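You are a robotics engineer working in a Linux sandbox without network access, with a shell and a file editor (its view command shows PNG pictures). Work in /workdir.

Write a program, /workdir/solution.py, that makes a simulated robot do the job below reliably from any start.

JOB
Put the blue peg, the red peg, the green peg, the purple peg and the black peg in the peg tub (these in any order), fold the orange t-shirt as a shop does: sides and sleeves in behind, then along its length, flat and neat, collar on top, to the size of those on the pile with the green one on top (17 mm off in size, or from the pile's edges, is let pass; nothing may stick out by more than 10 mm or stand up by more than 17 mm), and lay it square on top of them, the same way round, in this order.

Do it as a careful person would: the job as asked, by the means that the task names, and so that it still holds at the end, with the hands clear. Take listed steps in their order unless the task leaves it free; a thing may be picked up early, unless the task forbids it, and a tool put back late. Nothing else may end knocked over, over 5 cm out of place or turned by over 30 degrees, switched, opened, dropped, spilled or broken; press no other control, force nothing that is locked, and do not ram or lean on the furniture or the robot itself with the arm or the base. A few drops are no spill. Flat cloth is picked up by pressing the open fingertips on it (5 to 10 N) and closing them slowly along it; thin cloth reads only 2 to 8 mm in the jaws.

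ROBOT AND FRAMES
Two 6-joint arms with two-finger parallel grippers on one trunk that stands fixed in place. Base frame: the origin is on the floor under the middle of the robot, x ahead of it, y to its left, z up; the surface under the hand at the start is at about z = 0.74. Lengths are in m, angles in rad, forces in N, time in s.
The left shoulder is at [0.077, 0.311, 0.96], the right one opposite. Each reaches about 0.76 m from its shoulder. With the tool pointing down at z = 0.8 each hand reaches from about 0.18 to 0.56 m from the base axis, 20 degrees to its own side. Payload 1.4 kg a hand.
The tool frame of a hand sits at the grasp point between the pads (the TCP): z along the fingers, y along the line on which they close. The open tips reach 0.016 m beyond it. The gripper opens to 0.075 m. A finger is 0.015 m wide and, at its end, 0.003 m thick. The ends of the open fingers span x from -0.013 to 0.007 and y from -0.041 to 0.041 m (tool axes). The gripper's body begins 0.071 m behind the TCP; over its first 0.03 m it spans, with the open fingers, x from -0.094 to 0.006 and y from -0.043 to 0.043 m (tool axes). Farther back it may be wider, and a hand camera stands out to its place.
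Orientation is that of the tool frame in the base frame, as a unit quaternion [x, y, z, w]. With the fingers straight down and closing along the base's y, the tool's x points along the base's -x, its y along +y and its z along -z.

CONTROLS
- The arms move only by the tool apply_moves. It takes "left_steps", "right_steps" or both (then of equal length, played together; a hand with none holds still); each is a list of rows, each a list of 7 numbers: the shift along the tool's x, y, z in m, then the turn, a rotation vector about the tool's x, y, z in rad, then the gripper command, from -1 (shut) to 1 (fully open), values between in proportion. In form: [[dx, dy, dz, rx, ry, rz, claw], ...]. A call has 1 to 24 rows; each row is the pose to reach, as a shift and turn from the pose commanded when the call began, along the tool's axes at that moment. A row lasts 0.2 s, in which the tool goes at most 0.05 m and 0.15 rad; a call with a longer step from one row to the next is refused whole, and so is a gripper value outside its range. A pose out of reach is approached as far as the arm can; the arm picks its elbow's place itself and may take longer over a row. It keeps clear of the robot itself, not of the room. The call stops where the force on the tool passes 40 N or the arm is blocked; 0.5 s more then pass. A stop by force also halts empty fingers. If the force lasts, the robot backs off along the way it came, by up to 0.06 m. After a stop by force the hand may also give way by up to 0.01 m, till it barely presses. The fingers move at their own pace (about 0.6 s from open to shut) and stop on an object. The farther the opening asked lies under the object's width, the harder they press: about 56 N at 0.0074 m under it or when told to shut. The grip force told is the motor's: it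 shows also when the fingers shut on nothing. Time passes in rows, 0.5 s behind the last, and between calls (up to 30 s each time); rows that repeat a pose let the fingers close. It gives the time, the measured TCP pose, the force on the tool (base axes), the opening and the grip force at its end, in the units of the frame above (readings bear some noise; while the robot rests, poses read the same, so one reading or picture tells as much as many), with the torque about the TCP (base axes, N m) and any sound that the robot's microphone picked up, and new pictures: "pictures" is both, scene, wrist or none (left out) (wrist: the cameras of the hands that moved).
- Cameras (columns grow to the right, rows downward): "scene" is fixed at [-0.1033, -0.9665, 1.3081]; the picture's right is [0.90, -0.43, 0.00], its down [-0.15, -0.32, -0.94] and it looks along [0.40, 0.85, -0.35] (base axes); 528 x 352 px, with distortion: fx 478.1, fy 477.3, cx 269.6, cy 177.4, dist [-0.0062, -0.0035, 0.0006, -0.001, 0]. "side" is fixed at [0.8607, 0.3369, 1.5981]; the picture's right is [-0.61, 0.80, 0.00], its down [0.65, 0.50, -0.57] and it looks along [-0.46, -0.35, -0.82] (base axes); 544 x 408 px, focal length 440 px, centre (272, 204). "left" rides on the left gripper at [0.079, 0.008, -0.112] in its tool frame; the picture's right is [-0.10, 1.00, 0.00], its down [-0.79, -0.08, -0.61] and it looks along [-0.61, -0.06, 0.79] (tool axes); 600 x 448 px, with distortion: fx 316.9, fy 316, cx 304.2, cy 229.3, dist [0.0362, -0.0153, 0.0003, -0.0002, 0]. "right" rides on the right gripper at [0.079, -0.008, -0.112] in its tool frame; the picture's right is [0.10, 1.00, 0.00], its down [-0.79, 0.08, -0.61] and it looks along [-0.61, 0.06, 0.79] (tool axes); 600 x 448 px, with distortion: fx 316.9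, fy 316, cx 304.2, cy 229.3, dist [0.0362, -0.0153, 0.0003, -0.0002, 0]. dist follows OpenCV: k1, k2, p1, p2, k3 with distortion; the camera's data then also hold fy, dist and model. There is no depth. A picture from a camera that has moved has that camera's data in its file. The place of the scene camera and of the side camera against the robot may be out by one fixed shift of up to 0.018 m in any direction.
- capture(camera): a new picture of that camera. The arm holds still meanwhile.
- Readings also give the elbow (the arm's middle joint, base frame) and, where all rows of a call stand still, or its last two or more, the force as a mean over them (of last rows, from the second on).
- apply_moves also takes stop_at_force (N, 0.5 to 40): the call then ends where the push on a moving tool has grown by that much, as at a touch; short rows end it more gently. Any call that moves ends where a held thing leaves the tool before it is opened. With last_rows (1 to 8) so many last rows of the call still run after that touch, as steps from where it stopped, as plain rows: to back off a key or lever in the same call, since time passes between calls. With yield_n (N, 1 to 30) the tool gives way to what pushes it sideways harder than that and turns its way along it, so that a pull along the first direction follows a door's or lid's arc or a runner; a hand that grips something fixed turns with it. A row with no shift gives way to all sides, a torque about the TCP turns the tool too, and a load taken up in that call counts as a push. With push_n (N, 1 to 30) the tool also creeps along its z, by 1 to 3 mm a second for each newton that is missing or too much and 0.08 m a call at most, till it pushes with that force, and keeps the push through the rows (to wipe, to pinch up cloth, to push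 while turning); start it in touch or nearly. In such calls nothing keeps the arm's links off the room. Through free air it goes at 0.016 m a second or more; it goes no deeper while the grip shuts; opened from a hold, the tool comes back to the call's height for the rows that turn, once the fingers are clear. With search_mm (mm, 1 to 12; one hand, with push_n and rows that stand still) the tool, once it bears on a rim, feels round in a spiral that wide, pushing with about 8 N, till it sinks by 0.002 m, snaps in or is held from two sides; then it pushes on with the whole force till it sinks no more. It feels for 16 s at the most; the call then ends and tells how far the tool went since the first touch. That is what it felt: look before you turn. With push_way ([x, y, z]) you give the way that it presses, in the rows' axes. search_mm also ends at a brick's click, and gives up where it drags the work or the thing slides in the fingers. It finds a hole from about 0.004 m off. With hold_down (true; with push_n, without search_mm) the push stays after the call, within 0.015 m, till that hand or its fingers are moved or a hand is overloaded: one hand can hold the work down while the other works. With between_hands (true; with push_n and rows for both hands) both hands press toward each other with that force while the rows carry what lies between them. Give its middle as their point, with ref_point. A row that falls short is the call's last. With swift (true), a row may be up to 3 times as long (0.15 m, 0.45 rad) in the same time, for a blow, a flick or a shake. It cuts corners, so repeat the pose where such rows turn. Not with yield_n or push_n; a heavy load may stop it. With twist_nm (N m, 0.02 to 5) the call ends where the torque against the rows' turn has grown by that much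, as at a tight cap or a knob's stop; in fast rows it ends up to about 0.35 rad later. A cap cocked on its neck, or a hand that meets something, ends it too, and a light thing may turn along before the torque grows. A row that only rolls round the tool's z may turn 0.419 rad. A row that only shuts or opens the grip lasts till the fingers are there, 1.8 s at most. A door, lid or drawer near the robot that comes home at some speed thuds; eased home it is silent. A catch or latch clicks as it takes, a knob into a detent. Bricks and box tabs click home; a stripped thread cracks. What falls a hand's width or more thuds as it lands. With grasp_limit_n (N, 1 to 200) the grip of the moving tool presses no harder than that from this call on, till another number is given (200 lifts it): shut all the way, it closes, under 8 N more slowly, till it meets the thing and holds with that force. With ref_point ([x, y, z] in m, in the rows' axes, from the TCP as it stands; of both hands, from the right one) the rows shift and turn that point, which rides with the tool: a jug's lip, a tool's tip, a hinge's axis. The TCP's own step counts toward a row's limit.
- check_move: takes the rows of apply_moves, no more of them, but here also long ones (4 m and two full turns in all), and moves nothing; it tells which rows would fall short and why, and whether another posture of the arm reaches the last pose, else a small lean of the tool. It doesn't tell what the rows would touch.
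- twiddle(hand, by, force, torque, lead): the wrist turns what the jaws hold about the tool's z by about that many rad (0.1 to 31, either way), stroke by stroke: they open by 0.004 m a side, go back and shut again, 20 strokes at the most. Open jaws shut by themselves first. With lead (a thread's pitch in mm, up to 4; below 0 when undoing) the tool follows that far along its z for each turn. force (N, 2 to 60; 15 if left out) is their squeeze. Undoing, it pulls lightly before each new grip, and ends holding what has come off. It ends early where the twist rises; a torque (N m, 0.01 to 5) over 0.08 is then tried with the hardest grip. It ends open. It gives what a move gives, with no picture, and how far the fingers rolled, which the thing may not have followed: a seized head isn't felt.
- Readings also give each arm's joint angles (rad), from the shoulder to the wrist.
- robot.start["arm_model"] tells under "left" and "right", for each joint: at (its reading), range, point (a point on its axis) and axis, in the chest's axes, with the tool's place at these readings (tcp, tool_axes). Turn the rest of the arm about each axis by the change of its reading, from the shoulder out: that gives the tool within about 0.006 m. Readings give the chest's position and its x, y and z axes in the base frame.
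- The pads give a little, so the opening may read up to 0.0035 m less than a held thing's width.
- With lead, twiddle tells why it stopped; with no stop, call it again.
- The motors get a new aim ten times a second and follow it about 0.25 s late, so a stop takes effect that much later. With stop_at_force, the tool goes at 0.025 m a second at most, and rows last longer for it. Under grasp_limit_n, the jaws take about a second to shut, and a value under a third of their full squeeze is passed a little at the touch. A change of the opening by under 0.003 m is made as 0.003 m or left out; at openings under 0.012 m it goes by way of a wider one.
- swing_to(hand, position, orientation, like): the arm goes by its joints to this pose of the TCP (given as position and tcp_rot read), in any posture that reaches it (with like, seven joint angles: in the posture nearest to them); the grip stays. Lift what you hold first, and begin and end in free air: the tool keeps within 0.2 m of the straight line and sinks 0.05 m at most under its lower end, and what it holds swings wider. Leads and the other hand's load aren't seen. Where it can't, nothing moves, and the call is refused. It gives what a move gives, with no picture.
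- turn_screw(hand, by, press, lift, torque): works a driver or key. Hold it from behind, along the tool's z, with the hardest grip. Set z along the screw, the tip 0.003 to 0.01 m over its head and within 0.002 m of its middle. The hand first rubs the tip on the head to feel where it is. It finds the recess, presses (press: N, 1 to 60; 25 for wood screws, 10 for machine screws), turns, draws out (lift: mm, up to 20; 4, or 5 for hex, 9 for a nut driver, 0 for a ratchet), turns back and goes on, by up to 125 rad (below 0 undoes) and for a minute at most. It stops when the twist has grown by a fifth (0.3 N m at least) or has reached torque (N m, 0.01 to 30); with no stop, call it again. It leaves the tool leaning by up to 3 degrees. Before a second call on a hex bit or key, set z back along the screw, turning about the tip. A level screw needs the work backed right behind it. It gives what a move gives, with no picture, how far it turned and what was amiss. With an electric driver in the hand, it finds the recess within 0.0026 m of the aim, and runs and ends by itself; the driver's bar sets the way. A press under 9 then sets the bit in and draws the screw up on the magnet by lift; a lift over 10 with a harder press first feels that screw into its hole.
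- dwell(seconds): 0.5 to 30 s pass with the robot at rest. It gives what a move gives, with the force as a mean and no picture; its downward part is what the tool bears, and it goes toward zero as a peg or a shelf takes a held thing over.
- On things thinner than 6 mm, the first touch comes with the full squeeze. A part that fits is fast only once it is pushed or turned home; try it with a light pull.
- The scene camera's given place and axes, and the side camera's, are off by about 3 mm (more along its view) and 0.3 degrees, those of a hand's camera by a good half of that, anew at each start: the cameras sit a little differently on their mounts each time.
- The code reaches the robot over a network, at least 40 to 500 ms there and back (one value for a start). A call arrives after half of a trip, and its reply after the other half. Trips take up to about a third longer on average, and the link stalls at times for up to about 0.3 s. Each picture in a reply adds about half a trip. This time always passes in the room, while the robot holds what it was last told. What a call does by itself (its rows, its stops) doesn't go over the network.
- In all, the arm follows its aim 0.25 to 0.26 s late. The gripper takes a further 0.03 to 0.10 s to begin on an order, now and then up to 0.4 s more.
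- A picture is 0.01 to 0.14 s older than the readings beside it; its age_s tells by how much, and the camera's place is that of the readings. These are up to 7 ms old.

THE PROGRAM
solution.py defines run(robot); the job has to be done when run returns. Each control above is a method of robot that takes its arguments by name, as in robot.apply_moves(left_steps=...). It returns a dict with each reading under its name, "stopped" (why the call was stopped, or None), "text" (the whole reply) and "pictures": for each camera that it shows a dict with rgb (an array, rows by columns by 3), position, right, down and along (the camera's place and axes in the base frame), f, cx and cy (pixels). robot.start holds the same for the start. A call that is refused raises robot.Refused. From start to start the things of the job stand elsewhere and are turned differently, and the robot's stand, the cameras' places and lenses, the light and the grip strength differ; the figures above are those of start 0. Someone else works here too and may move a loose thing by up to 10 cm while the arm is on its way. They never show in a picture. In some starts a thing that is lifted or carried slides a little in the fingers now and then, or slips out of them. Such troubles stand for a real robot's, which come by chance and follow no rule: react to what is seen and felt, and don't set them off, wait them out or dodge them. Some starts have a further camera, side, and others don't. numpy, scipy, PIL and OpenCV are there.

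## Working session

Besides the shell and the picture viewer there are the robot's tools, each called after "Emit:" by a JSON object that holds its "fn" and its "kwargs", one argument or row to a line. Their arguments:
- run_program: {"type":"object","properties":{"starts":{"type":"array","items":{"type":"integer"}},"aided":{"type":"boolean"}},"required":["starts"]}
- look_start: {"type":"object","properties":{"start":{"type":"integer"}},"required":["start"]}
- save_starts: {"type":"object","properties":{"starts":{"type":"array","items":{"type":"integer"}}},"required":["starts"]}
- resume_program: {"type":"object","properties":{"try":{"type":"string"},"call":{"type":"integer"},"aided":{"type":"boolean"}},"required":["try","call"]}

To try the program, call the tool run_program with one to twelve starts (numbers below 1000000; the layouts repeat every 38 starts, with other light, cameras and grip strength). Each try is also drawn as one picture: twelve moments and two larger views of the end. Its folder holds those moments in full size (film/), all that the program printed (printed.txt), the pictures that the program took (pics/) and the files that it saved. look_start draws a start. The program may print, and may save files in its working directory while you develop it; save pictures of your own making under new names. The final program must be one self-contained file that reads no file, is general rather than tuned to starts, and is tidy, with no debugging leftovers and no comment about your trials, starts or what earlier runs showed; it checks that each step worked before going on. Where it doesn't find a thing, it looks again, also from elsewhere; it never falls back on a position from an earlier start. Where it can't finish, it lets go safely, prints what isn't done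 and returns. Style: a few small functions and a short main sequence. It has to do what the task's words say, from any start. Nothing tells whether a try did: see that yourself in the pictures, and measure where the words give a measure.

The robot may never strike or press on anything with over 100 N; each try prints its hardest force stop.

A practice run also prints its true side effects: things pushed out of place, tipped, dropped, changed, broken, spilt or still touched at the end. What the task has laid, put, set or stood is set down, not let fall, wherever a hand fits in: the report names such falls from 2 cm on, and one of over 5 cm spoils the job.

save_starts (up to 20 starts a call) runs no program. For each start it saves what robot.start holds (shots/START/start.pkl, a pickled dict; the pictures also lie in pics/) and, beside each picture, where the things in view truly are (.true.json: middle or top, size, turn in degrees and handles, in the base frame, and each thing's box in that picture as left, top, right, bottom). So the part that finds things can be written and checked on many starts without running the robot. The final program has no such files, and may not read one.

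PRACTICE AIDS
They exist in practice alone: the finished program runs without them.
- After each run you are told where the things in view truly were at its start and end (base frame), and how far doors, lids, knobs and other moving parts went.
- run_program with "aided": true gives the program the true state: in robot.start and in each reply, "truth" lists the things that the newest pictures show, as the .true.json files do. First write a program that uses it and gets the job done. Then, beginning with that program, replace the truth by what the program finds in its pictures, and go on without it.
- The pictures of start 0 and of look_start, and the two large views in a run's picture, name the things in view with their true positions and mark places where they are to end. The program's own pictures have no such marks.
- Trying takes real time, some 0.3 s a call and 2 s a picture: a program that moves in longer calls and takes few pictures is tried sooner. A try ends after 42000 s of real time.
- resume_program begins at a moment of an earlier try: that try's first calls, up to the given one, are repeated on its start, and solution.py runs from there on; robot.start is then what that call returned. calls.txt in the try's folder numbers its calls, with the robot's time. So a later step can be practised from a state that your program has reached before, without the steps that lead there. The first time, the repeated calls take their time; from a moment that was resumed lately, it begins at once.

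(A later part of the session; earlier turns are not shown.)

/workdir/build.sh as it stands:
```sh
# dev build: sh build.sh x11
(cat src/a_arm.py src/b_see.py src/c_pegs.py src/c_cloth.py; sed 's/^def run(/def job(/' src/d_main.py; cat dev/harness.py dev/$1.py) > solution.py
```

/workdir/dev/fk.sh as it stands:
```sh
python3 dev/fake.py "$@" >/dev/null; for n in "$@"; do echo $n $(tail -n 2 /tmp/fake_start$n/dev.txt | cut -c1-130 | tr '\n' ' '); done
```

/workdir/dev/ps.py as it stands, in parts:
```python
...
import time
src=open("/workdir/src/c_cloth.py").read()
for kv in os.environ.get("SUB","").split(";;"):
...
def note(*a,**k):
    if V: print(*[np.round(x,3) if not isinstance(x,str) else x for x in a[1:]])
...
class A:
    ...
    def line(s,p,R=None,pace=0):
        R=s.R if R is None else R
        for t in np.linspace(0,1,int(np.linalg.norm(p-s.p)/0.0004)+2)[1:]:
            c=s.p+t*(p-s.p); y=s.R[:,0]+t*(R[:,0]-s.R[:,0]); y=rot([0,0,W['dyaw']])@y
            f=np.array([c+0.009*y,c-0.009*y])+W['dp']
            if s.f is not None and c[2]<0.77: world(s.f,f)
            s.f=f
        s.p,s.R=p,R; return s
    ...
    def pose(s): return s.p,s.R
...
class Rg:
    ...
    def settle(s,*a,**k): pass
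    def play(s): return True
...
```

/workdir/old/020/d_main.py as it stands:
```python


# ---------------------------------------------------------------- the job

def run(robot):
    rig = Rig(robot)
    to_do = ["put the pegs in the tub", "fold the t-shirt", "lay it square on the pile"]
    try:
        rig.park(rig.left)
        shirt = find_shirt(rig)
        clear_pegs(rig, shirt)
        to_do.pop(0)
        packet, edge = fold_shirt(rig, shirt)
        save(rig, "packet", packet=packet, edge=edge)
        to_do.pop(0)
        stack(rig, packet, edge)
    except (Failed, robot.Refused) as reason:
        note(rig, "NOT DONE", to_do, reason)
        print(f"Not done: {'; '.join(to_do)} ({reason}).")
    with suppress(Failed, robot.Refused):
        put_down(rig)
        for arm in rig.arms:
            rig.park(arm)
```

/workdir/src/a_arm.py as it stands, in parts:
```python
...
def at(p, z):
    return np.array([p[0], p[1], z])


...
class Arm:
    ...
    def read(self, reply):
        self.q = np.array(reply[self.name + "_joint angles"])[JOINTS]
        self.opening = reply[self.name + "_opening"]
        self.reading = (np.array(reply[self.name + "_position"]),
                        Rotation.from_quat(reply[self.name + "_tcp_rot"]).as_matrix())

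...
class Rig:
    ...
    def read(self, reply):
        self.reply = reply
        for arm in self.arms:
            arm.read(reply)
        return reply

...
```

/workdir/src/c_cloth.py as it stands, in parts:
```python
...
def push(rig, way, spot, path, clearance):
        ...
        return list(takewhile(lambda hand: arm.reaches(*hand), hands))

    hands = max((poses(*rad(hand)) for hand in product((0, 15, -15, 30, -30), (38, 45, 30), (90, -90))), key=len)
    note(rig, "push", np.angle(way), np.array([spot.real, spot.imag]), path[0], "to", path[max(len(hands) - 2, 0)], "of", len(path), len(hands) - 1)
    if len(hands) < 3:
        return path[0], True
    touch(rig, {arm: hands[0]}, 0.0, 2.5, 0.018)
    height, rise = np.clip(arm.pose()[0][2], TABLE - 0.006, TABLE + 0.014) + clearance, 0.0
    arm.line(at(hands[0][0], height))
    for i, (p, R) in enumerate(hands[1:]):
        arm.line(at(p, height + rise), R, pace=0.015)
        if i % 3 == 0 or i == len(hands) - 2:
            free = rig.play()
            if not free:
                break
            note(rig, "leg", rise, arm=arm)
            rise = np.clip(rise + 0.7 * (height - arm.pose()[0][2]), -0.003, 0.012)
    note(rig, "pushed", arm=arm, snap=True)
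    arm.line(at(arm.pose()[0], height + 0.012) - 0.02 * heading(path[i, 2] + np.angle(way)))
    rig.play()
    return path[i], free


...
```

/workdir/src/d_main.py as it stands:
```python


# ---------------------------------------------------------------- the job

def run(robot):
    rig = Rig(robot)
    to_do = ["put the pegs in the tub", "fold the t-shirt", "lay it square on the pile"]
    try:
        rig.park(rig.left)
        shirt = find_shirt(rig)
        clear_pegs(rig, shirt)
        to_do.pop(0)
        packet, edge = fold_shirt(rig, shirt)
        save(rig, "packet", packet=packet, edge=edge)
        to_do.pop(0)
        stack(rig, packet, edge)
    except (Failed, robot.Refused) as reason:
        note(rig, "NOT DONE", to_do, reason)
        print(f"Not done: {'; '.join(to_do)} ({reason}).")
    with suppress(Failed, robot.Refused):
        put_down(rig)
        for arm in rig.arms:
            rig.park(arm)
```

View /workdir/dev/a.png

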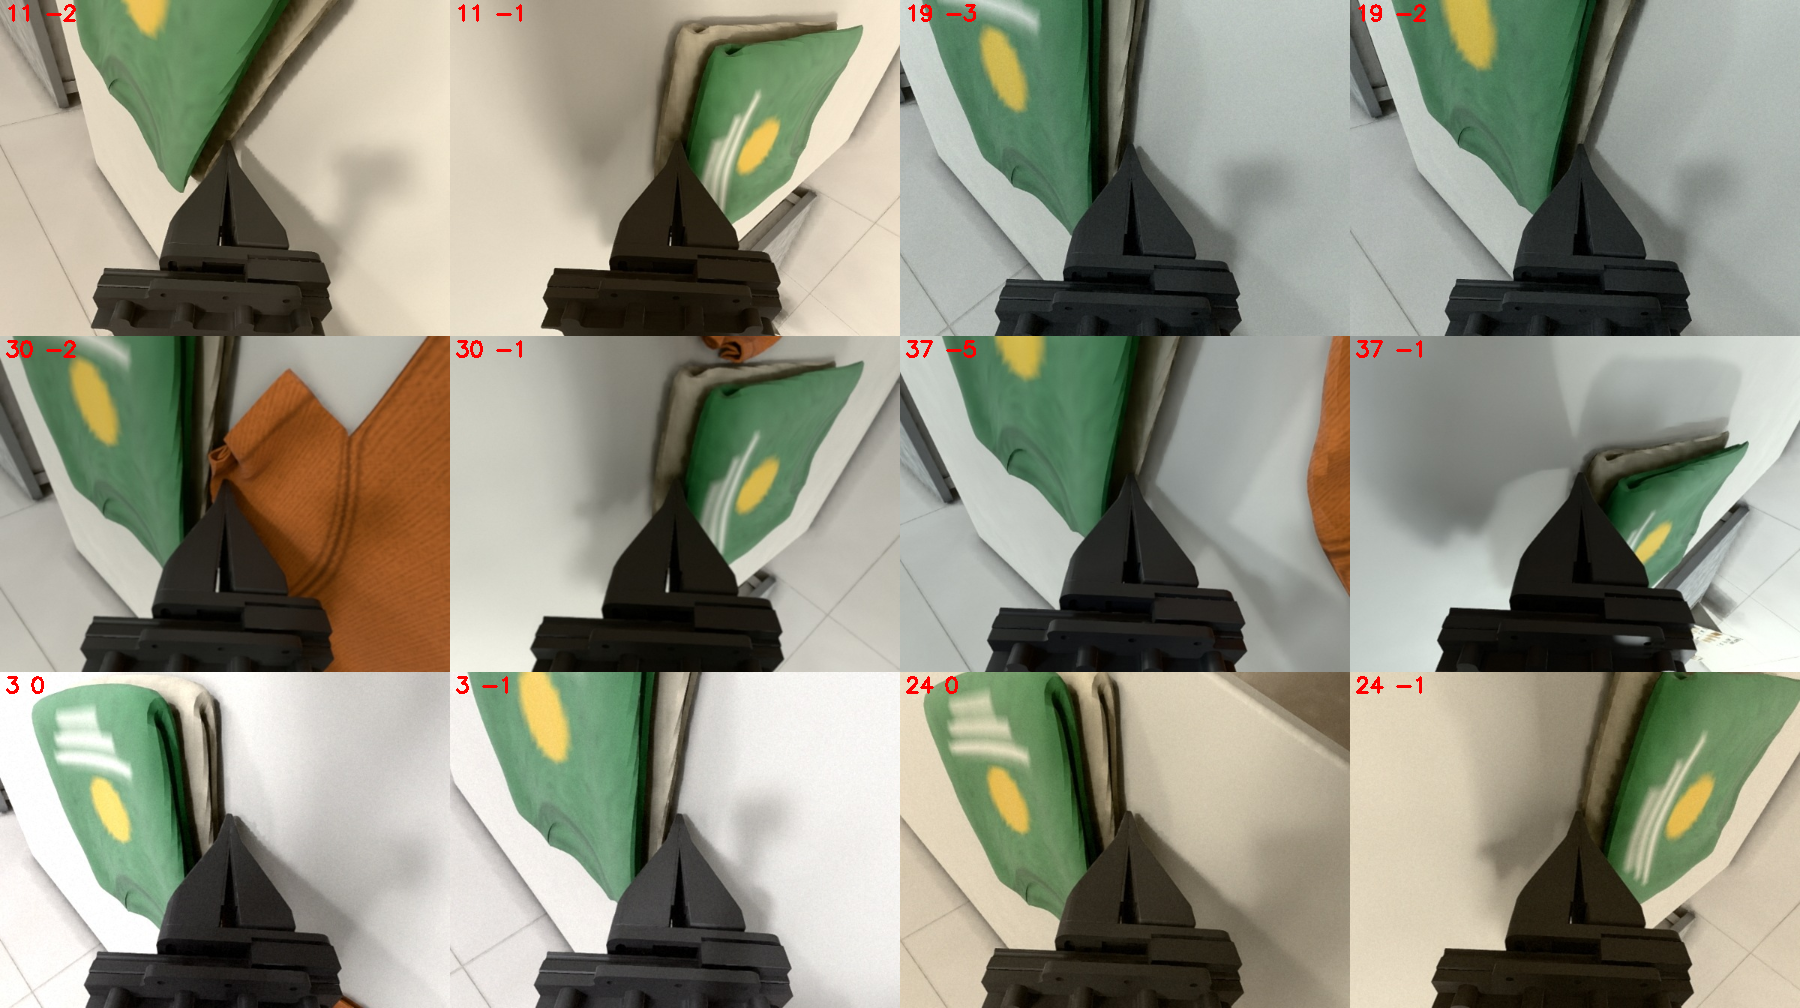

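```bash
cd /workdir; python3 - <<'EOF'
def sub(f,a,b):
    s=open(f).read(); assert s.count(a)==1,(f,a,s.count(a)); open(f,'w').write(s.replace(a,b))
C='/workdir/src/c_cloth.py'
sub(C,"""    arm.line(at(hands[0][0], height))
    for i, (p, R) in enumerate(hands[1:]):
        arm.line(at(p, height + rise), R, pace=0.015)
        if i % 3 == 0 or i == len(hands) - 2:
            free = rig.play()
            if not free:
                break
            note(rig, "leg", rise, arm=arm)
            rise = np.clip(rise + 0.7 * (height - arm.pose()[0][2]), -0.003, 0.012)
""","""    arm.line(at(hands[0][0], height + 0.01)).line(at(hands[0][0] + hands[1][0], 2 * height) / 2, pace=0.008)
    rig.settle(arm, within=0.004)
    for i, (p, R) in enumerate(hands[1:]):
        arm.line(at(p, height + rise), R, pace=0.015)
        if i % 2 == 0 or i == len(hands) - 2:
            free = rig.play()
            if not free:
                break
            note(rig, "leg", rise, arm=arm)
            rise = np.clip(rise + 0.6 * (height - arm.pose()[0][2]), -0.012, 0.012)
""")
EOF
cat dev/p11.py dev/fit.py dev/p6.py; for r in runs/019_* runs/020_*; do echo "$r $(grep -E 'LAID' $r/dev.txt | cut -c14-120)"; done
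```

```text
exec(open('/workdir/dev/v.py').read())
A=[];N=[]
for d in sorted(glob.glob('/workdir/runs/'+sys.argv[1])):
    r=Run(d.split('/')[-1])
    if not r.lines('LAID') or r.name in sys.argv[2:]: continue
    c,l=r.lines('LAID')[0]; pc=r.lines('probe')[-1][0]; dn=[k for k,v in r.lines('down') if pc<k<c][-1]
    kc,pk=[(k,v) for k,v in r.lines('packet') if pc<k<c-8][-1]; o0=r.truth(kc,'orange'); pile=np.array([v for k,v in r.lines('pile') if k<c][-1][:3])
    g0=r.truth(dn,'green t'); P=np.r_[g0['centre'][:2],rad(g0['yaw']+90)]; o=r.truth(dn,'orange')
    def st(o,P):
        C=local(P,o['corners']); f=C[C[:,0].argsort()[:2]].mean(0); own=local(P,o['own_corners'])
        return np.array([local(P,o['neck'])-f,own[:2].mean(0)-f,own[2:].mean(0)-f,f,local(P,o['centre'])])*1e3
    a,b=st(o0,pk[:3]),st(o,P); a[:,1]*=-1
    g=[v for k,v in r.lines('grip (?:right|left)') if pc<k<c][-2:]
    sh=[v for k,v in r.lines('shut') if pc<k<c][-2:]; to=[v for k,v in r.lines('touch') if pc<k<c][-2:]
    pr={h:r.lines('probe '+h)[-1][1] for h in('right','left')}
    def q(k,h): return np.array([x for _,_,x in r.log[:k] if 'left_opening' in x][-1][h+'_joint angles'])[JOINTS]
    ks=[k for k,v in r.lines('shut') if pc<k<c][-2]; kt=[k for k,v in r.lines('touch') if pc<k<c][-2]
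    S,T=([local(pk[:3],r.arms[h].corrected(q(k,h))[0])*1e3 for h in('right','left')] for k in(ks,kt)); E=[local(pile,r.arms[h].corrected(q(dn,h))[0])*1e3 for h in('right','left')]
    A.append([*(b-a)[:3,1],*(b-a)[:3,0],b[0,0]+b[3,0],b[3,0],b[3,1],b[4,0],b[4,1],T[1][0]-T[0][0],S[1][0]-S[0][0],E[0][0]-E[1][0],(pr['right'][0]-pr['left'][0])*1e3,(g[0][2]-g[1][2])*1e3,(sh[0][0]+sh[1][0])/2,(g[0][2]+g[1][2])*500,(pr['right'][0]+pr['left'][0])*500,(E[0][0]+E[1][0])/2,(E[0][1]+E[1][1])/2,(pr['right'][1]+pr['left'][1])*500,pk[3]*1e3,a[0,0],(sh[0][2]-sh[1][2])]); N.append(r.name)
A=np.array(A); T='neckv hemv slvv necku hemu slvu NECK FOLD foldv ctru ctrv touch pick lay probe hover shutc hovc probc layc layv probv len n0 dz'.split()
print('        ',' '.join(t.rjust(5) for t in T))
for n,a in zip(N,A): print(n.ljust(8),' '.join('%5.0f'%x for x in a))
print('mean    ',' '.join('%5.1f'%x for x in A.mean(0))); print('sd      ',' '.join('%5.1f'%x for x in A.std(0)))
pickle.dump((A,T,N),open('/tmp/A11.pkl','wb'))
import pickle,numpy as np,sys,itertools
A,T,N=pickle.load(open('/tmp/A11.pkl','rb'))
def fit(y,k):
    Y=A[:,T.index(y)]; X=np.c_[np.ones(len(A)),A[:,[T.index(x) for x in k]]]; w=np.linalg.lstsq(X,Y,rcond=None)[0]; H=X@np.linalg.pinv(X); e=(Y-X@w)/(1-H.diagonal())
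    return np.sqrt((e**2).mean()),k,w.round(2)
for y in sys.argv[2:]:
    V=sys.argv[1].split(',')
    R=sorted((fit(y,k) for n in range(0,5) for k in itertools.combinations(V,n)),key=lambda r:r[0])
    print(y,'sd %.1f'%A[:,T.index(y)].std())
    for r in R[:4]: print('   %.1f'%r[0],r[1],r[2])
exec(open('/workdir/dev/v.py').read())
for d in sorted(glob.glob('/workdir/runs/'+sys.argv[1])):
    r=Run(d.split('/')[-1])
    if not r.lines('LAID'): continue
    c,l=r.lines('LAID')[0]; o=r.truth(c,'orange'); g=r.truth(c,'green t'); cr=r.truth(c,'cream')
    pose=np.r_[g['centre'][:2],rad(g['yaw']+90)]
    C=(local(pose,o['corners'])*1e3).round().astype(int)
    print(r.name,'ctr',(local(pose,o['centre'])*1e3).round(),'corners',C.tolist(),'z',[round((k[2]-0.782)*1e3) for k in o['corners']],'neck',(local(pose,o['neck'])*1e3).round(),'own',(local(pose,o['own_corners'])*1e3).round().astype(int).tolist(),'cream',(local(pose,cr['centre'])*1e3).round(),'seen',(np.array(l[:2])*1e3).round())
print(o,g)
runs/019_start116 #299 LAID [0.0084 0.0001] -0.9699 [0.2334 0.1955]
runs/019_start117 #321 LAID [-0.0199  0.0113] 5.2493 [0.2272 0.2119]
runs/019_start118 #305 LAID [ 0.0059 -0.0051] 2.1793 [0.2224 0.1897]
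runs/019_start119 
runs/019_start123 #305 LAID [-0.0041 -0.0021] 1.6194 [0.2287 0.2098]
runs/019_start126 #310 LAID [-0.0051  0.0065] 3.3448 [0.2353 0.1928]
runs/019_start127 #333 LAID [0.0071 0.0033] -0.514 [0.2224 0.2   ]
runs/019_start130 #299 LAID [-0.0053  0.0055] -4.3749 [0.2268 0.1802]
runs/019_start136 #324 LAID [-0.0016 -0.0033] -3.3533 [0.2381 0.1824]
runs/019_start137 #298 LAID [-0.0122  0.0045] -1.4736 [0.2261 0.1803]
runs/019_start142 #321 LAID [-0.0067 -0.0075] -0.3489 [0.2273 0.2021]
runs/019_start144 
runs/020_start158 #305 LAID [-0.0018  0.0029] 5.2006 [0.2288 0.1876]
runs/020_start159 #289 LAID [ 0.004  -0.0064] 1.2963 [0.2287 0.1873]
runs/020_start160 #311 LAID [0.006  0.0006] 0.9318 [0.2281 0.1845]
runs/020_start166 #342 LAID [0.003  0.0047] 1.8617 [0.2206 0.1755]
runs/020_start167 #319 LAID [0.0102 0.0019] -2.1086 [0.2374 0.1823]
runs/020_start170 #323 LAID [0.0003 0.0022] -1.8208 [0.2264 0.1808]
runs/020_start171 #329 LAID [0.0026 0.008 ] 3.318 [0.2377 0.1907]
runs/020_start172 #289 LAID [-0.0005 -0.0049] -2.1023 [0.2313 0.181 ]
runs/020_start178 #362 LAID [ 0.0015 -0.0027] -1.8269 [0.2332 0.1732]
runs/020_start181 #295 LAID [0.0007 0.0033] -0.3209 [0.2241 0.1799]
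runs/020_start183 #296 LAID [ 0.0006 -0.0027] -0.217 [0.2309 0.1835]
runs/020_start184 #309 LAID [-0.0786 -0.0006] -3.8034 [0.4043 0.1843]
```

```bash
cd /workdir; python3 dev/p6.py '020*' | cut -c1-260; python3 dev/p11.py '020*'; cat dev/v3.py; python3 dev/v3.py '020*'
```

```text
020_158 ctr [-8.  2.] corners [[-100, -87], [108, -73], [99, 92], [-115, 71]] z [19, 20, 18, 16] neck [103.  14.] own [[60, 37], [98, -54], [35, 66], [37, -59]] cream [0. 4.] seen [-2.  3.]
020_159 ctr [ 1. -8.] corners [[-93, -88], [105, -96], [102, 88], [-99, 76]] z [17, 17, 5, 19] neck [110.   0.] own [[92, 8], [101, -56], [47, 54], [42, -73]] cream [-1.  3.] seen [ 4. -6.]
020_160 ctr [ 1. -3.] corners [[-83, -92], [113, -83], [106, 94], [-103, 66]] z [18, 5, 7, 21] neck [116.  15.] own [[74, 21], [99, -47], [46, 60], [43, -67]] cream [-1.  3.] seen [6. 1.]
020_166 ctr [2. 3.] corners [[-84, -77], [115, -84], [107, 84], [-97, 62]] z [12, 4, 1, 18] neck [115.   5.] own [[76, 23], [92, -22], [51, 69], [54, -59]] cream [-1.  3.] seen [3. 5.]
020_167 ctr [ 7. -3.] corners [[-98, -89], [112, -86], [129, 81], [-81, 73]] z [11, -1, 17, 15] neck [118. -15.] own [[116, 48], [88, -60], [22, 57], [80, -46]] cream [0. 5.] seen [10.  2.]
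020_170 ctr [-7. -4.] corners [[-104, -78], [90, -99], [109, 69], [-99, 80]] z [19, 13, 7, 15] neck [105. -11.] own [[92, 38], [84, -38], [28, 56], [22, -77]] cream [-1.  3.] seen [0. 2.]
020_171 ctr [-14.   9.] corners [[-69, -95], [130, -18], [94, 103], [-114, 79]] z [20, 0, -15, 13] neck [115.  36.] own [[59, 67], [85, -58], [-33, 83], [17, -38]] cream [-2.  3.] seen [3. 8.]
020_172 ctr [-5. -7.] corners [[-103, -82], [96, -98], [102, 79], [-105, 69]] z [29, 17, 14, 16] neck [107. -10.] own [[90, 12], [95, -58], [37, 51], [35, -72]] cream [1. 4.] seen [-0. -5.]
020_178 ctr [-6. -4.] corners [[-105, -60], [88, -101], [104, 77], [-101, 74]] z [26, 7, 11, 16] neck [101. -21.] own [[104, 43], [82, -47], [36, 59], [42, -75]] cream [1. 6.] seen [ 2. -3.]
020_181 ctr [-2.  0.] corners [[-100, -76], [105, -79], [103, 88], [-101, 68]] z [18, 23, 12, 20] neck [105.   8.] own [[101, 30], [81, -31], [31, 60], [42, -64]] cream [-1.  3.] seen [1. 3.]
020_183 ctr [-5. -3.] corners [[-100, -79], [100, -98], [107, 80], [-103, 78]] z [26, -2, 6, 19] neck [113. -10.] own [[86, 37], [88, -44], [52, 63], [40, -68]] cream [1. 7.] seen [ 1. -3.]
020_184 ctr [ 6. -8.] corners [[106, -101], [124, 66], [-87, 78], [-101, -84]] z [-4, 5, 14, 19] neck [121. -14.] own [[100, 21], [95, -52], [53, 58], [45, -77]] cream [-1.  3.] seen [-79.  -1.]
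{'name': 'orange t-shirt', 'centre': [0.391, -0.248, 0.794], 'corners': [[0.494, -0.337, 0.778], [0.507, -0.17, 0.787], [0.295, -0.165, 0.796], [0.287, -0.327, 0.801]], 'top_z': 0.814, 'own_corners': [[0.484, -0.216, 0.788], [0.482, -0.289, 0.786], [0.436, -0.
         neckv  hemv  slvv necku  hemu  slvu  NECK  FOLD foldv  ctru  ctrv touch  pick   lay probe hover shutc  hovc probc  layc  layv probv   len    n0    dz
020_158     16    -0     6   -22   -45     5   102   -81    -6    -6     2    -5    -7     1    -5    -1    11    -2     2   -76    -2     2   226   205     2
020_159     11   -10     3   -15   -35     5   113   -74    -8     4    -9     5     3    -3    -1    11    10   -12     1   -73   -10    -5   223   203    -3
020_160     19     5     8    -8   -46    12   115   -74    -8     2    -2    -2     2    -6    -9     1    13    -5     6   -71    -6    -3   220   198     1
020_166      0    12    -3   -19   -47    -0   113   -66    -5     4     2     1     0    -3     0     5    10   -11     2   -64    -0     2   228   198     4
020_167     -0    29    21    -7   -21    25   118   -72    -7     9    -3    -3    -3   -11   -11     1    12    -9     9   -65    -7    -6   234   197    -0
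020_170    -12     6    -2   -15   -29    -6   104   -85     0    -6    -5    -9    -8    -3   -12    -2     6    -2     7   -70    -7    -3   225   204    -4
020_171     18    14    13   -12   -36   -13   114   -74   -12   -12     4     0    -0    -7    -9    -2     9   -12     4   -68    -5    -3   230   201     4
020_172     -3    -9    -3   -10   -30     7   107   -81    -4    -3    -7    -0    -3     3    -3     9    11   -10     0   -74    -8    -4   226   197     1
020_178    -14    17     6   -25   -43    -4   101   -74     2    -4    -5   -14   -18    -8   -22   -14     7    -4     7   -63   -10    -7   220   200    -8
020_181      5    19     4   -23   -46    -9   105   -71    -3     0     0     3     3    16    16    20     3   -13    -7   -77   -13    -5   222   199    -8
020_183     -5     4    -3   -12   -33     6   113   -83    -2    -4    -4    -2    -5    -7   -11     1     9    -3     5   -72    -7    -5   228   208     0
020_184    -11    -5    -6   -14   -29     4   122   -70    -2     8    -9     9     7    -2     4    13    11    -5     2   -73    -9    -4   220   205     1
mean       1.9   6.8   3.8 -15.3 -36.7   2.8 110.4 -75.4  -4.6  -0.7  -2.9  -1.5  -2.4  -2.6  -5.3   3.4   9.3  -7.3   3.2 -70.5  -6.9  -3.4 225.1 201.1  -0.8
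sd        11.3  11.4   7.5   5.6   8.3   9.7   6.5   5.4   3.8   5.9   4.2   5.9   6.4   6.6   9.3   8.2   2.7   4.0   4.1   4.3   3.4   2.7   4.0   3.5   4.0
exec(open('/workdir/dev/v.py').read())
F=[];L=[]
for d in sorted(glob.glob('/workdir/runs/'+sys.argv[1])):
    r=Run(d.split('/')[-1]); laid=r.lines('LAID')
    if not laid: continue
    pile=[v for c,v in r.lines('pile') if c<laid[0][0]][-1][:3]
    F+=[view(r.pic(laid[0][0]),pile,0.797,box=(0.229,0.189),res=0.0008,half=(0.145,0.125))]; L+=[r.name+' %.3f'%r.truth(laid[0][0],'orange')['top_z']]
mont(F,5,'/workdir/dev/a.png',1,L)
```

View /workdir/dev/a.png

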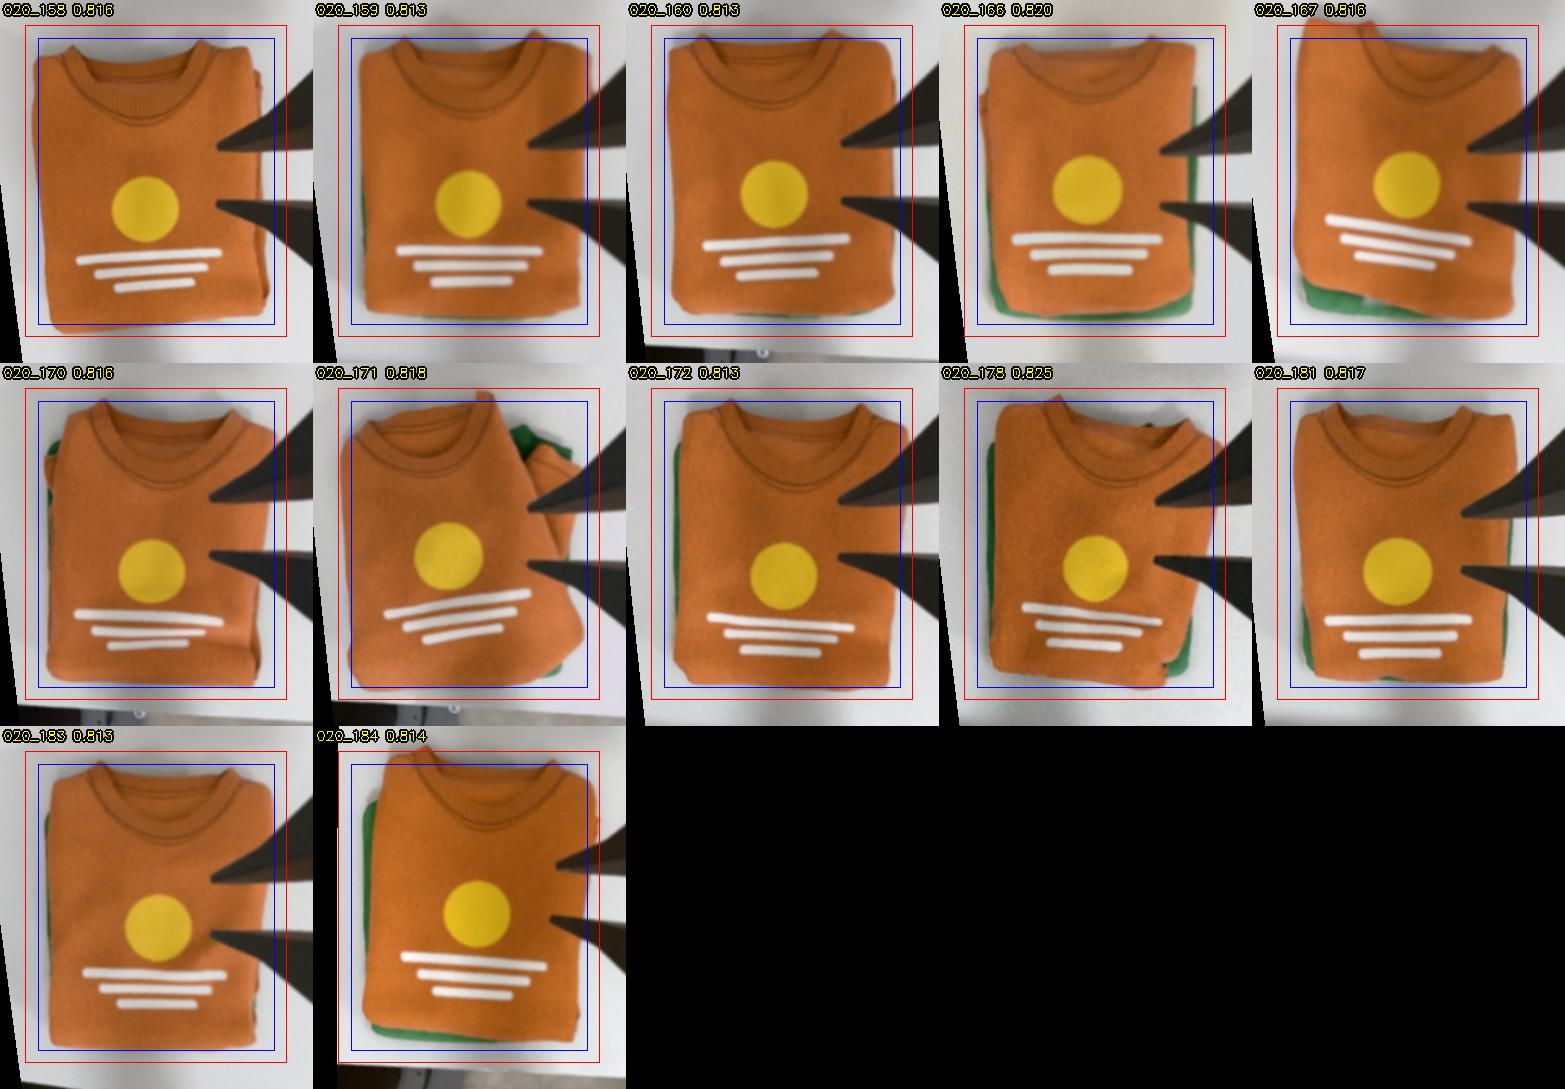

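```bash
cd /workdir; python3 dev/p11.py '0[12][90]*' 020_171 019_117 2>&1 | tail -n 24; python3 dev/fit.py touch,pick,lay,probe,hover,dz,probv,layv neckv hemv foldv; python3 dev/fit.py shutc,hovc,probc,layc,len,n0 NECK FOLD ctru
```

```text
Traceback (most recent call last):
  File "/workdir/dev/p11.py", line 4, in <module>
    r=Run(d.split('/')[-1])
  File "<string>", line 8, in __init__
  File "<string>", line 8, in load_run
  File "<string>", line 104, in __init__
KeyError: 'left'
neckv sd 11.3
   11.3 ('pick', 'lay', 'hover') [23.32  3.1   1.72 -2.79]
   11.8 ('pick', 'lay', 'probe', 'hover') [21.67  3.48  2.21 -0.63 -2.65]
   12.2 ('probv',) [7.8  1.72]
   12.3 ('pick', 'lay', 'hover', 'dz') [22.2   2.77  1.73 -2.59  0.48]
hemv sd 11.4
   12.1 ('touch',) [ 5.73 -0.71]
   12.4 () [6.8]
   12.5 ('pick',) [ 5.63 -0.49]
   12.7 ('dz',) [ 6.21 -0.75]
foldv sd 3.8
   3.5 ('pick', 'dz') [-5.42 -0.2  -0.48]
   3.6 ('dz',) [-5.04 -0.6 ]
   3.6 ('dz', 'layv') [-1.94 -0.92  0.48]
   3.7 ('touch', 'pick', 'dz') [-5.66  0.4  -0.55 -0.49]
NECK sd 6.5
   6.2 ('shutc', 'hovc') [93.53  1.44 -0.48]
   6.3 ('shutc',) [97.8   1.36]
   6.5 ('shutc', 'hovc', 'n0') [-49.88   1.6   -0.83   0.69]
   6.9 ('shutc', 'hovc', 'len') [ 8.425e+01  1.420e+00 -4.700e-01  4.000e-02]
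FOLD sd 5.4
   4.5 ('probc', 'layc') [10.48 -1.15  1.17]
   4.7 ('hovc', 'probc', 'layc') [-5.06 -0.3  -0.87  0.99]
   5.1 ('hovc', 'layc', 'len') [87.11 -0.89  0.6  -0.56]
   5.2 ('probc', 'layc', 'n0') [49.87 -1.04  1.03 -0.25]
ctru sd 5.9
   6.4 () [-0.69]
   6.7 ('n0',) [80.19 -0.4 ]
   6.8 ('hovc',) [-2.7  -0.27]
   6.9 ('layc',) [9.32 0.14]
```

```bash
cd /workdir; sed -i "s#for d in sorted(glob.glob('/workdir/runs/'+sys.argv\[1\])):#for d in sorted(sum((glob.glob('/workdir/runs/'+g) for g in sys.argv[1].split(',')),[])):#" dev/p11.py; sh build.sh x11; sh dev/fk.sh 14 37 5
```

```text
14 [534.0| 12] #288 home [0.0002 0.0192] -0.0427 [537.2| 12] FINISHED
37 [604.6| 26] #325 home [-0.006 -0.0013] 1.3212 [608.2| 26] FINISHED
5 [523.8| 38] #281 home [-0.003 0.0112] 3.2775 [528.2| 38] FINISHED
```

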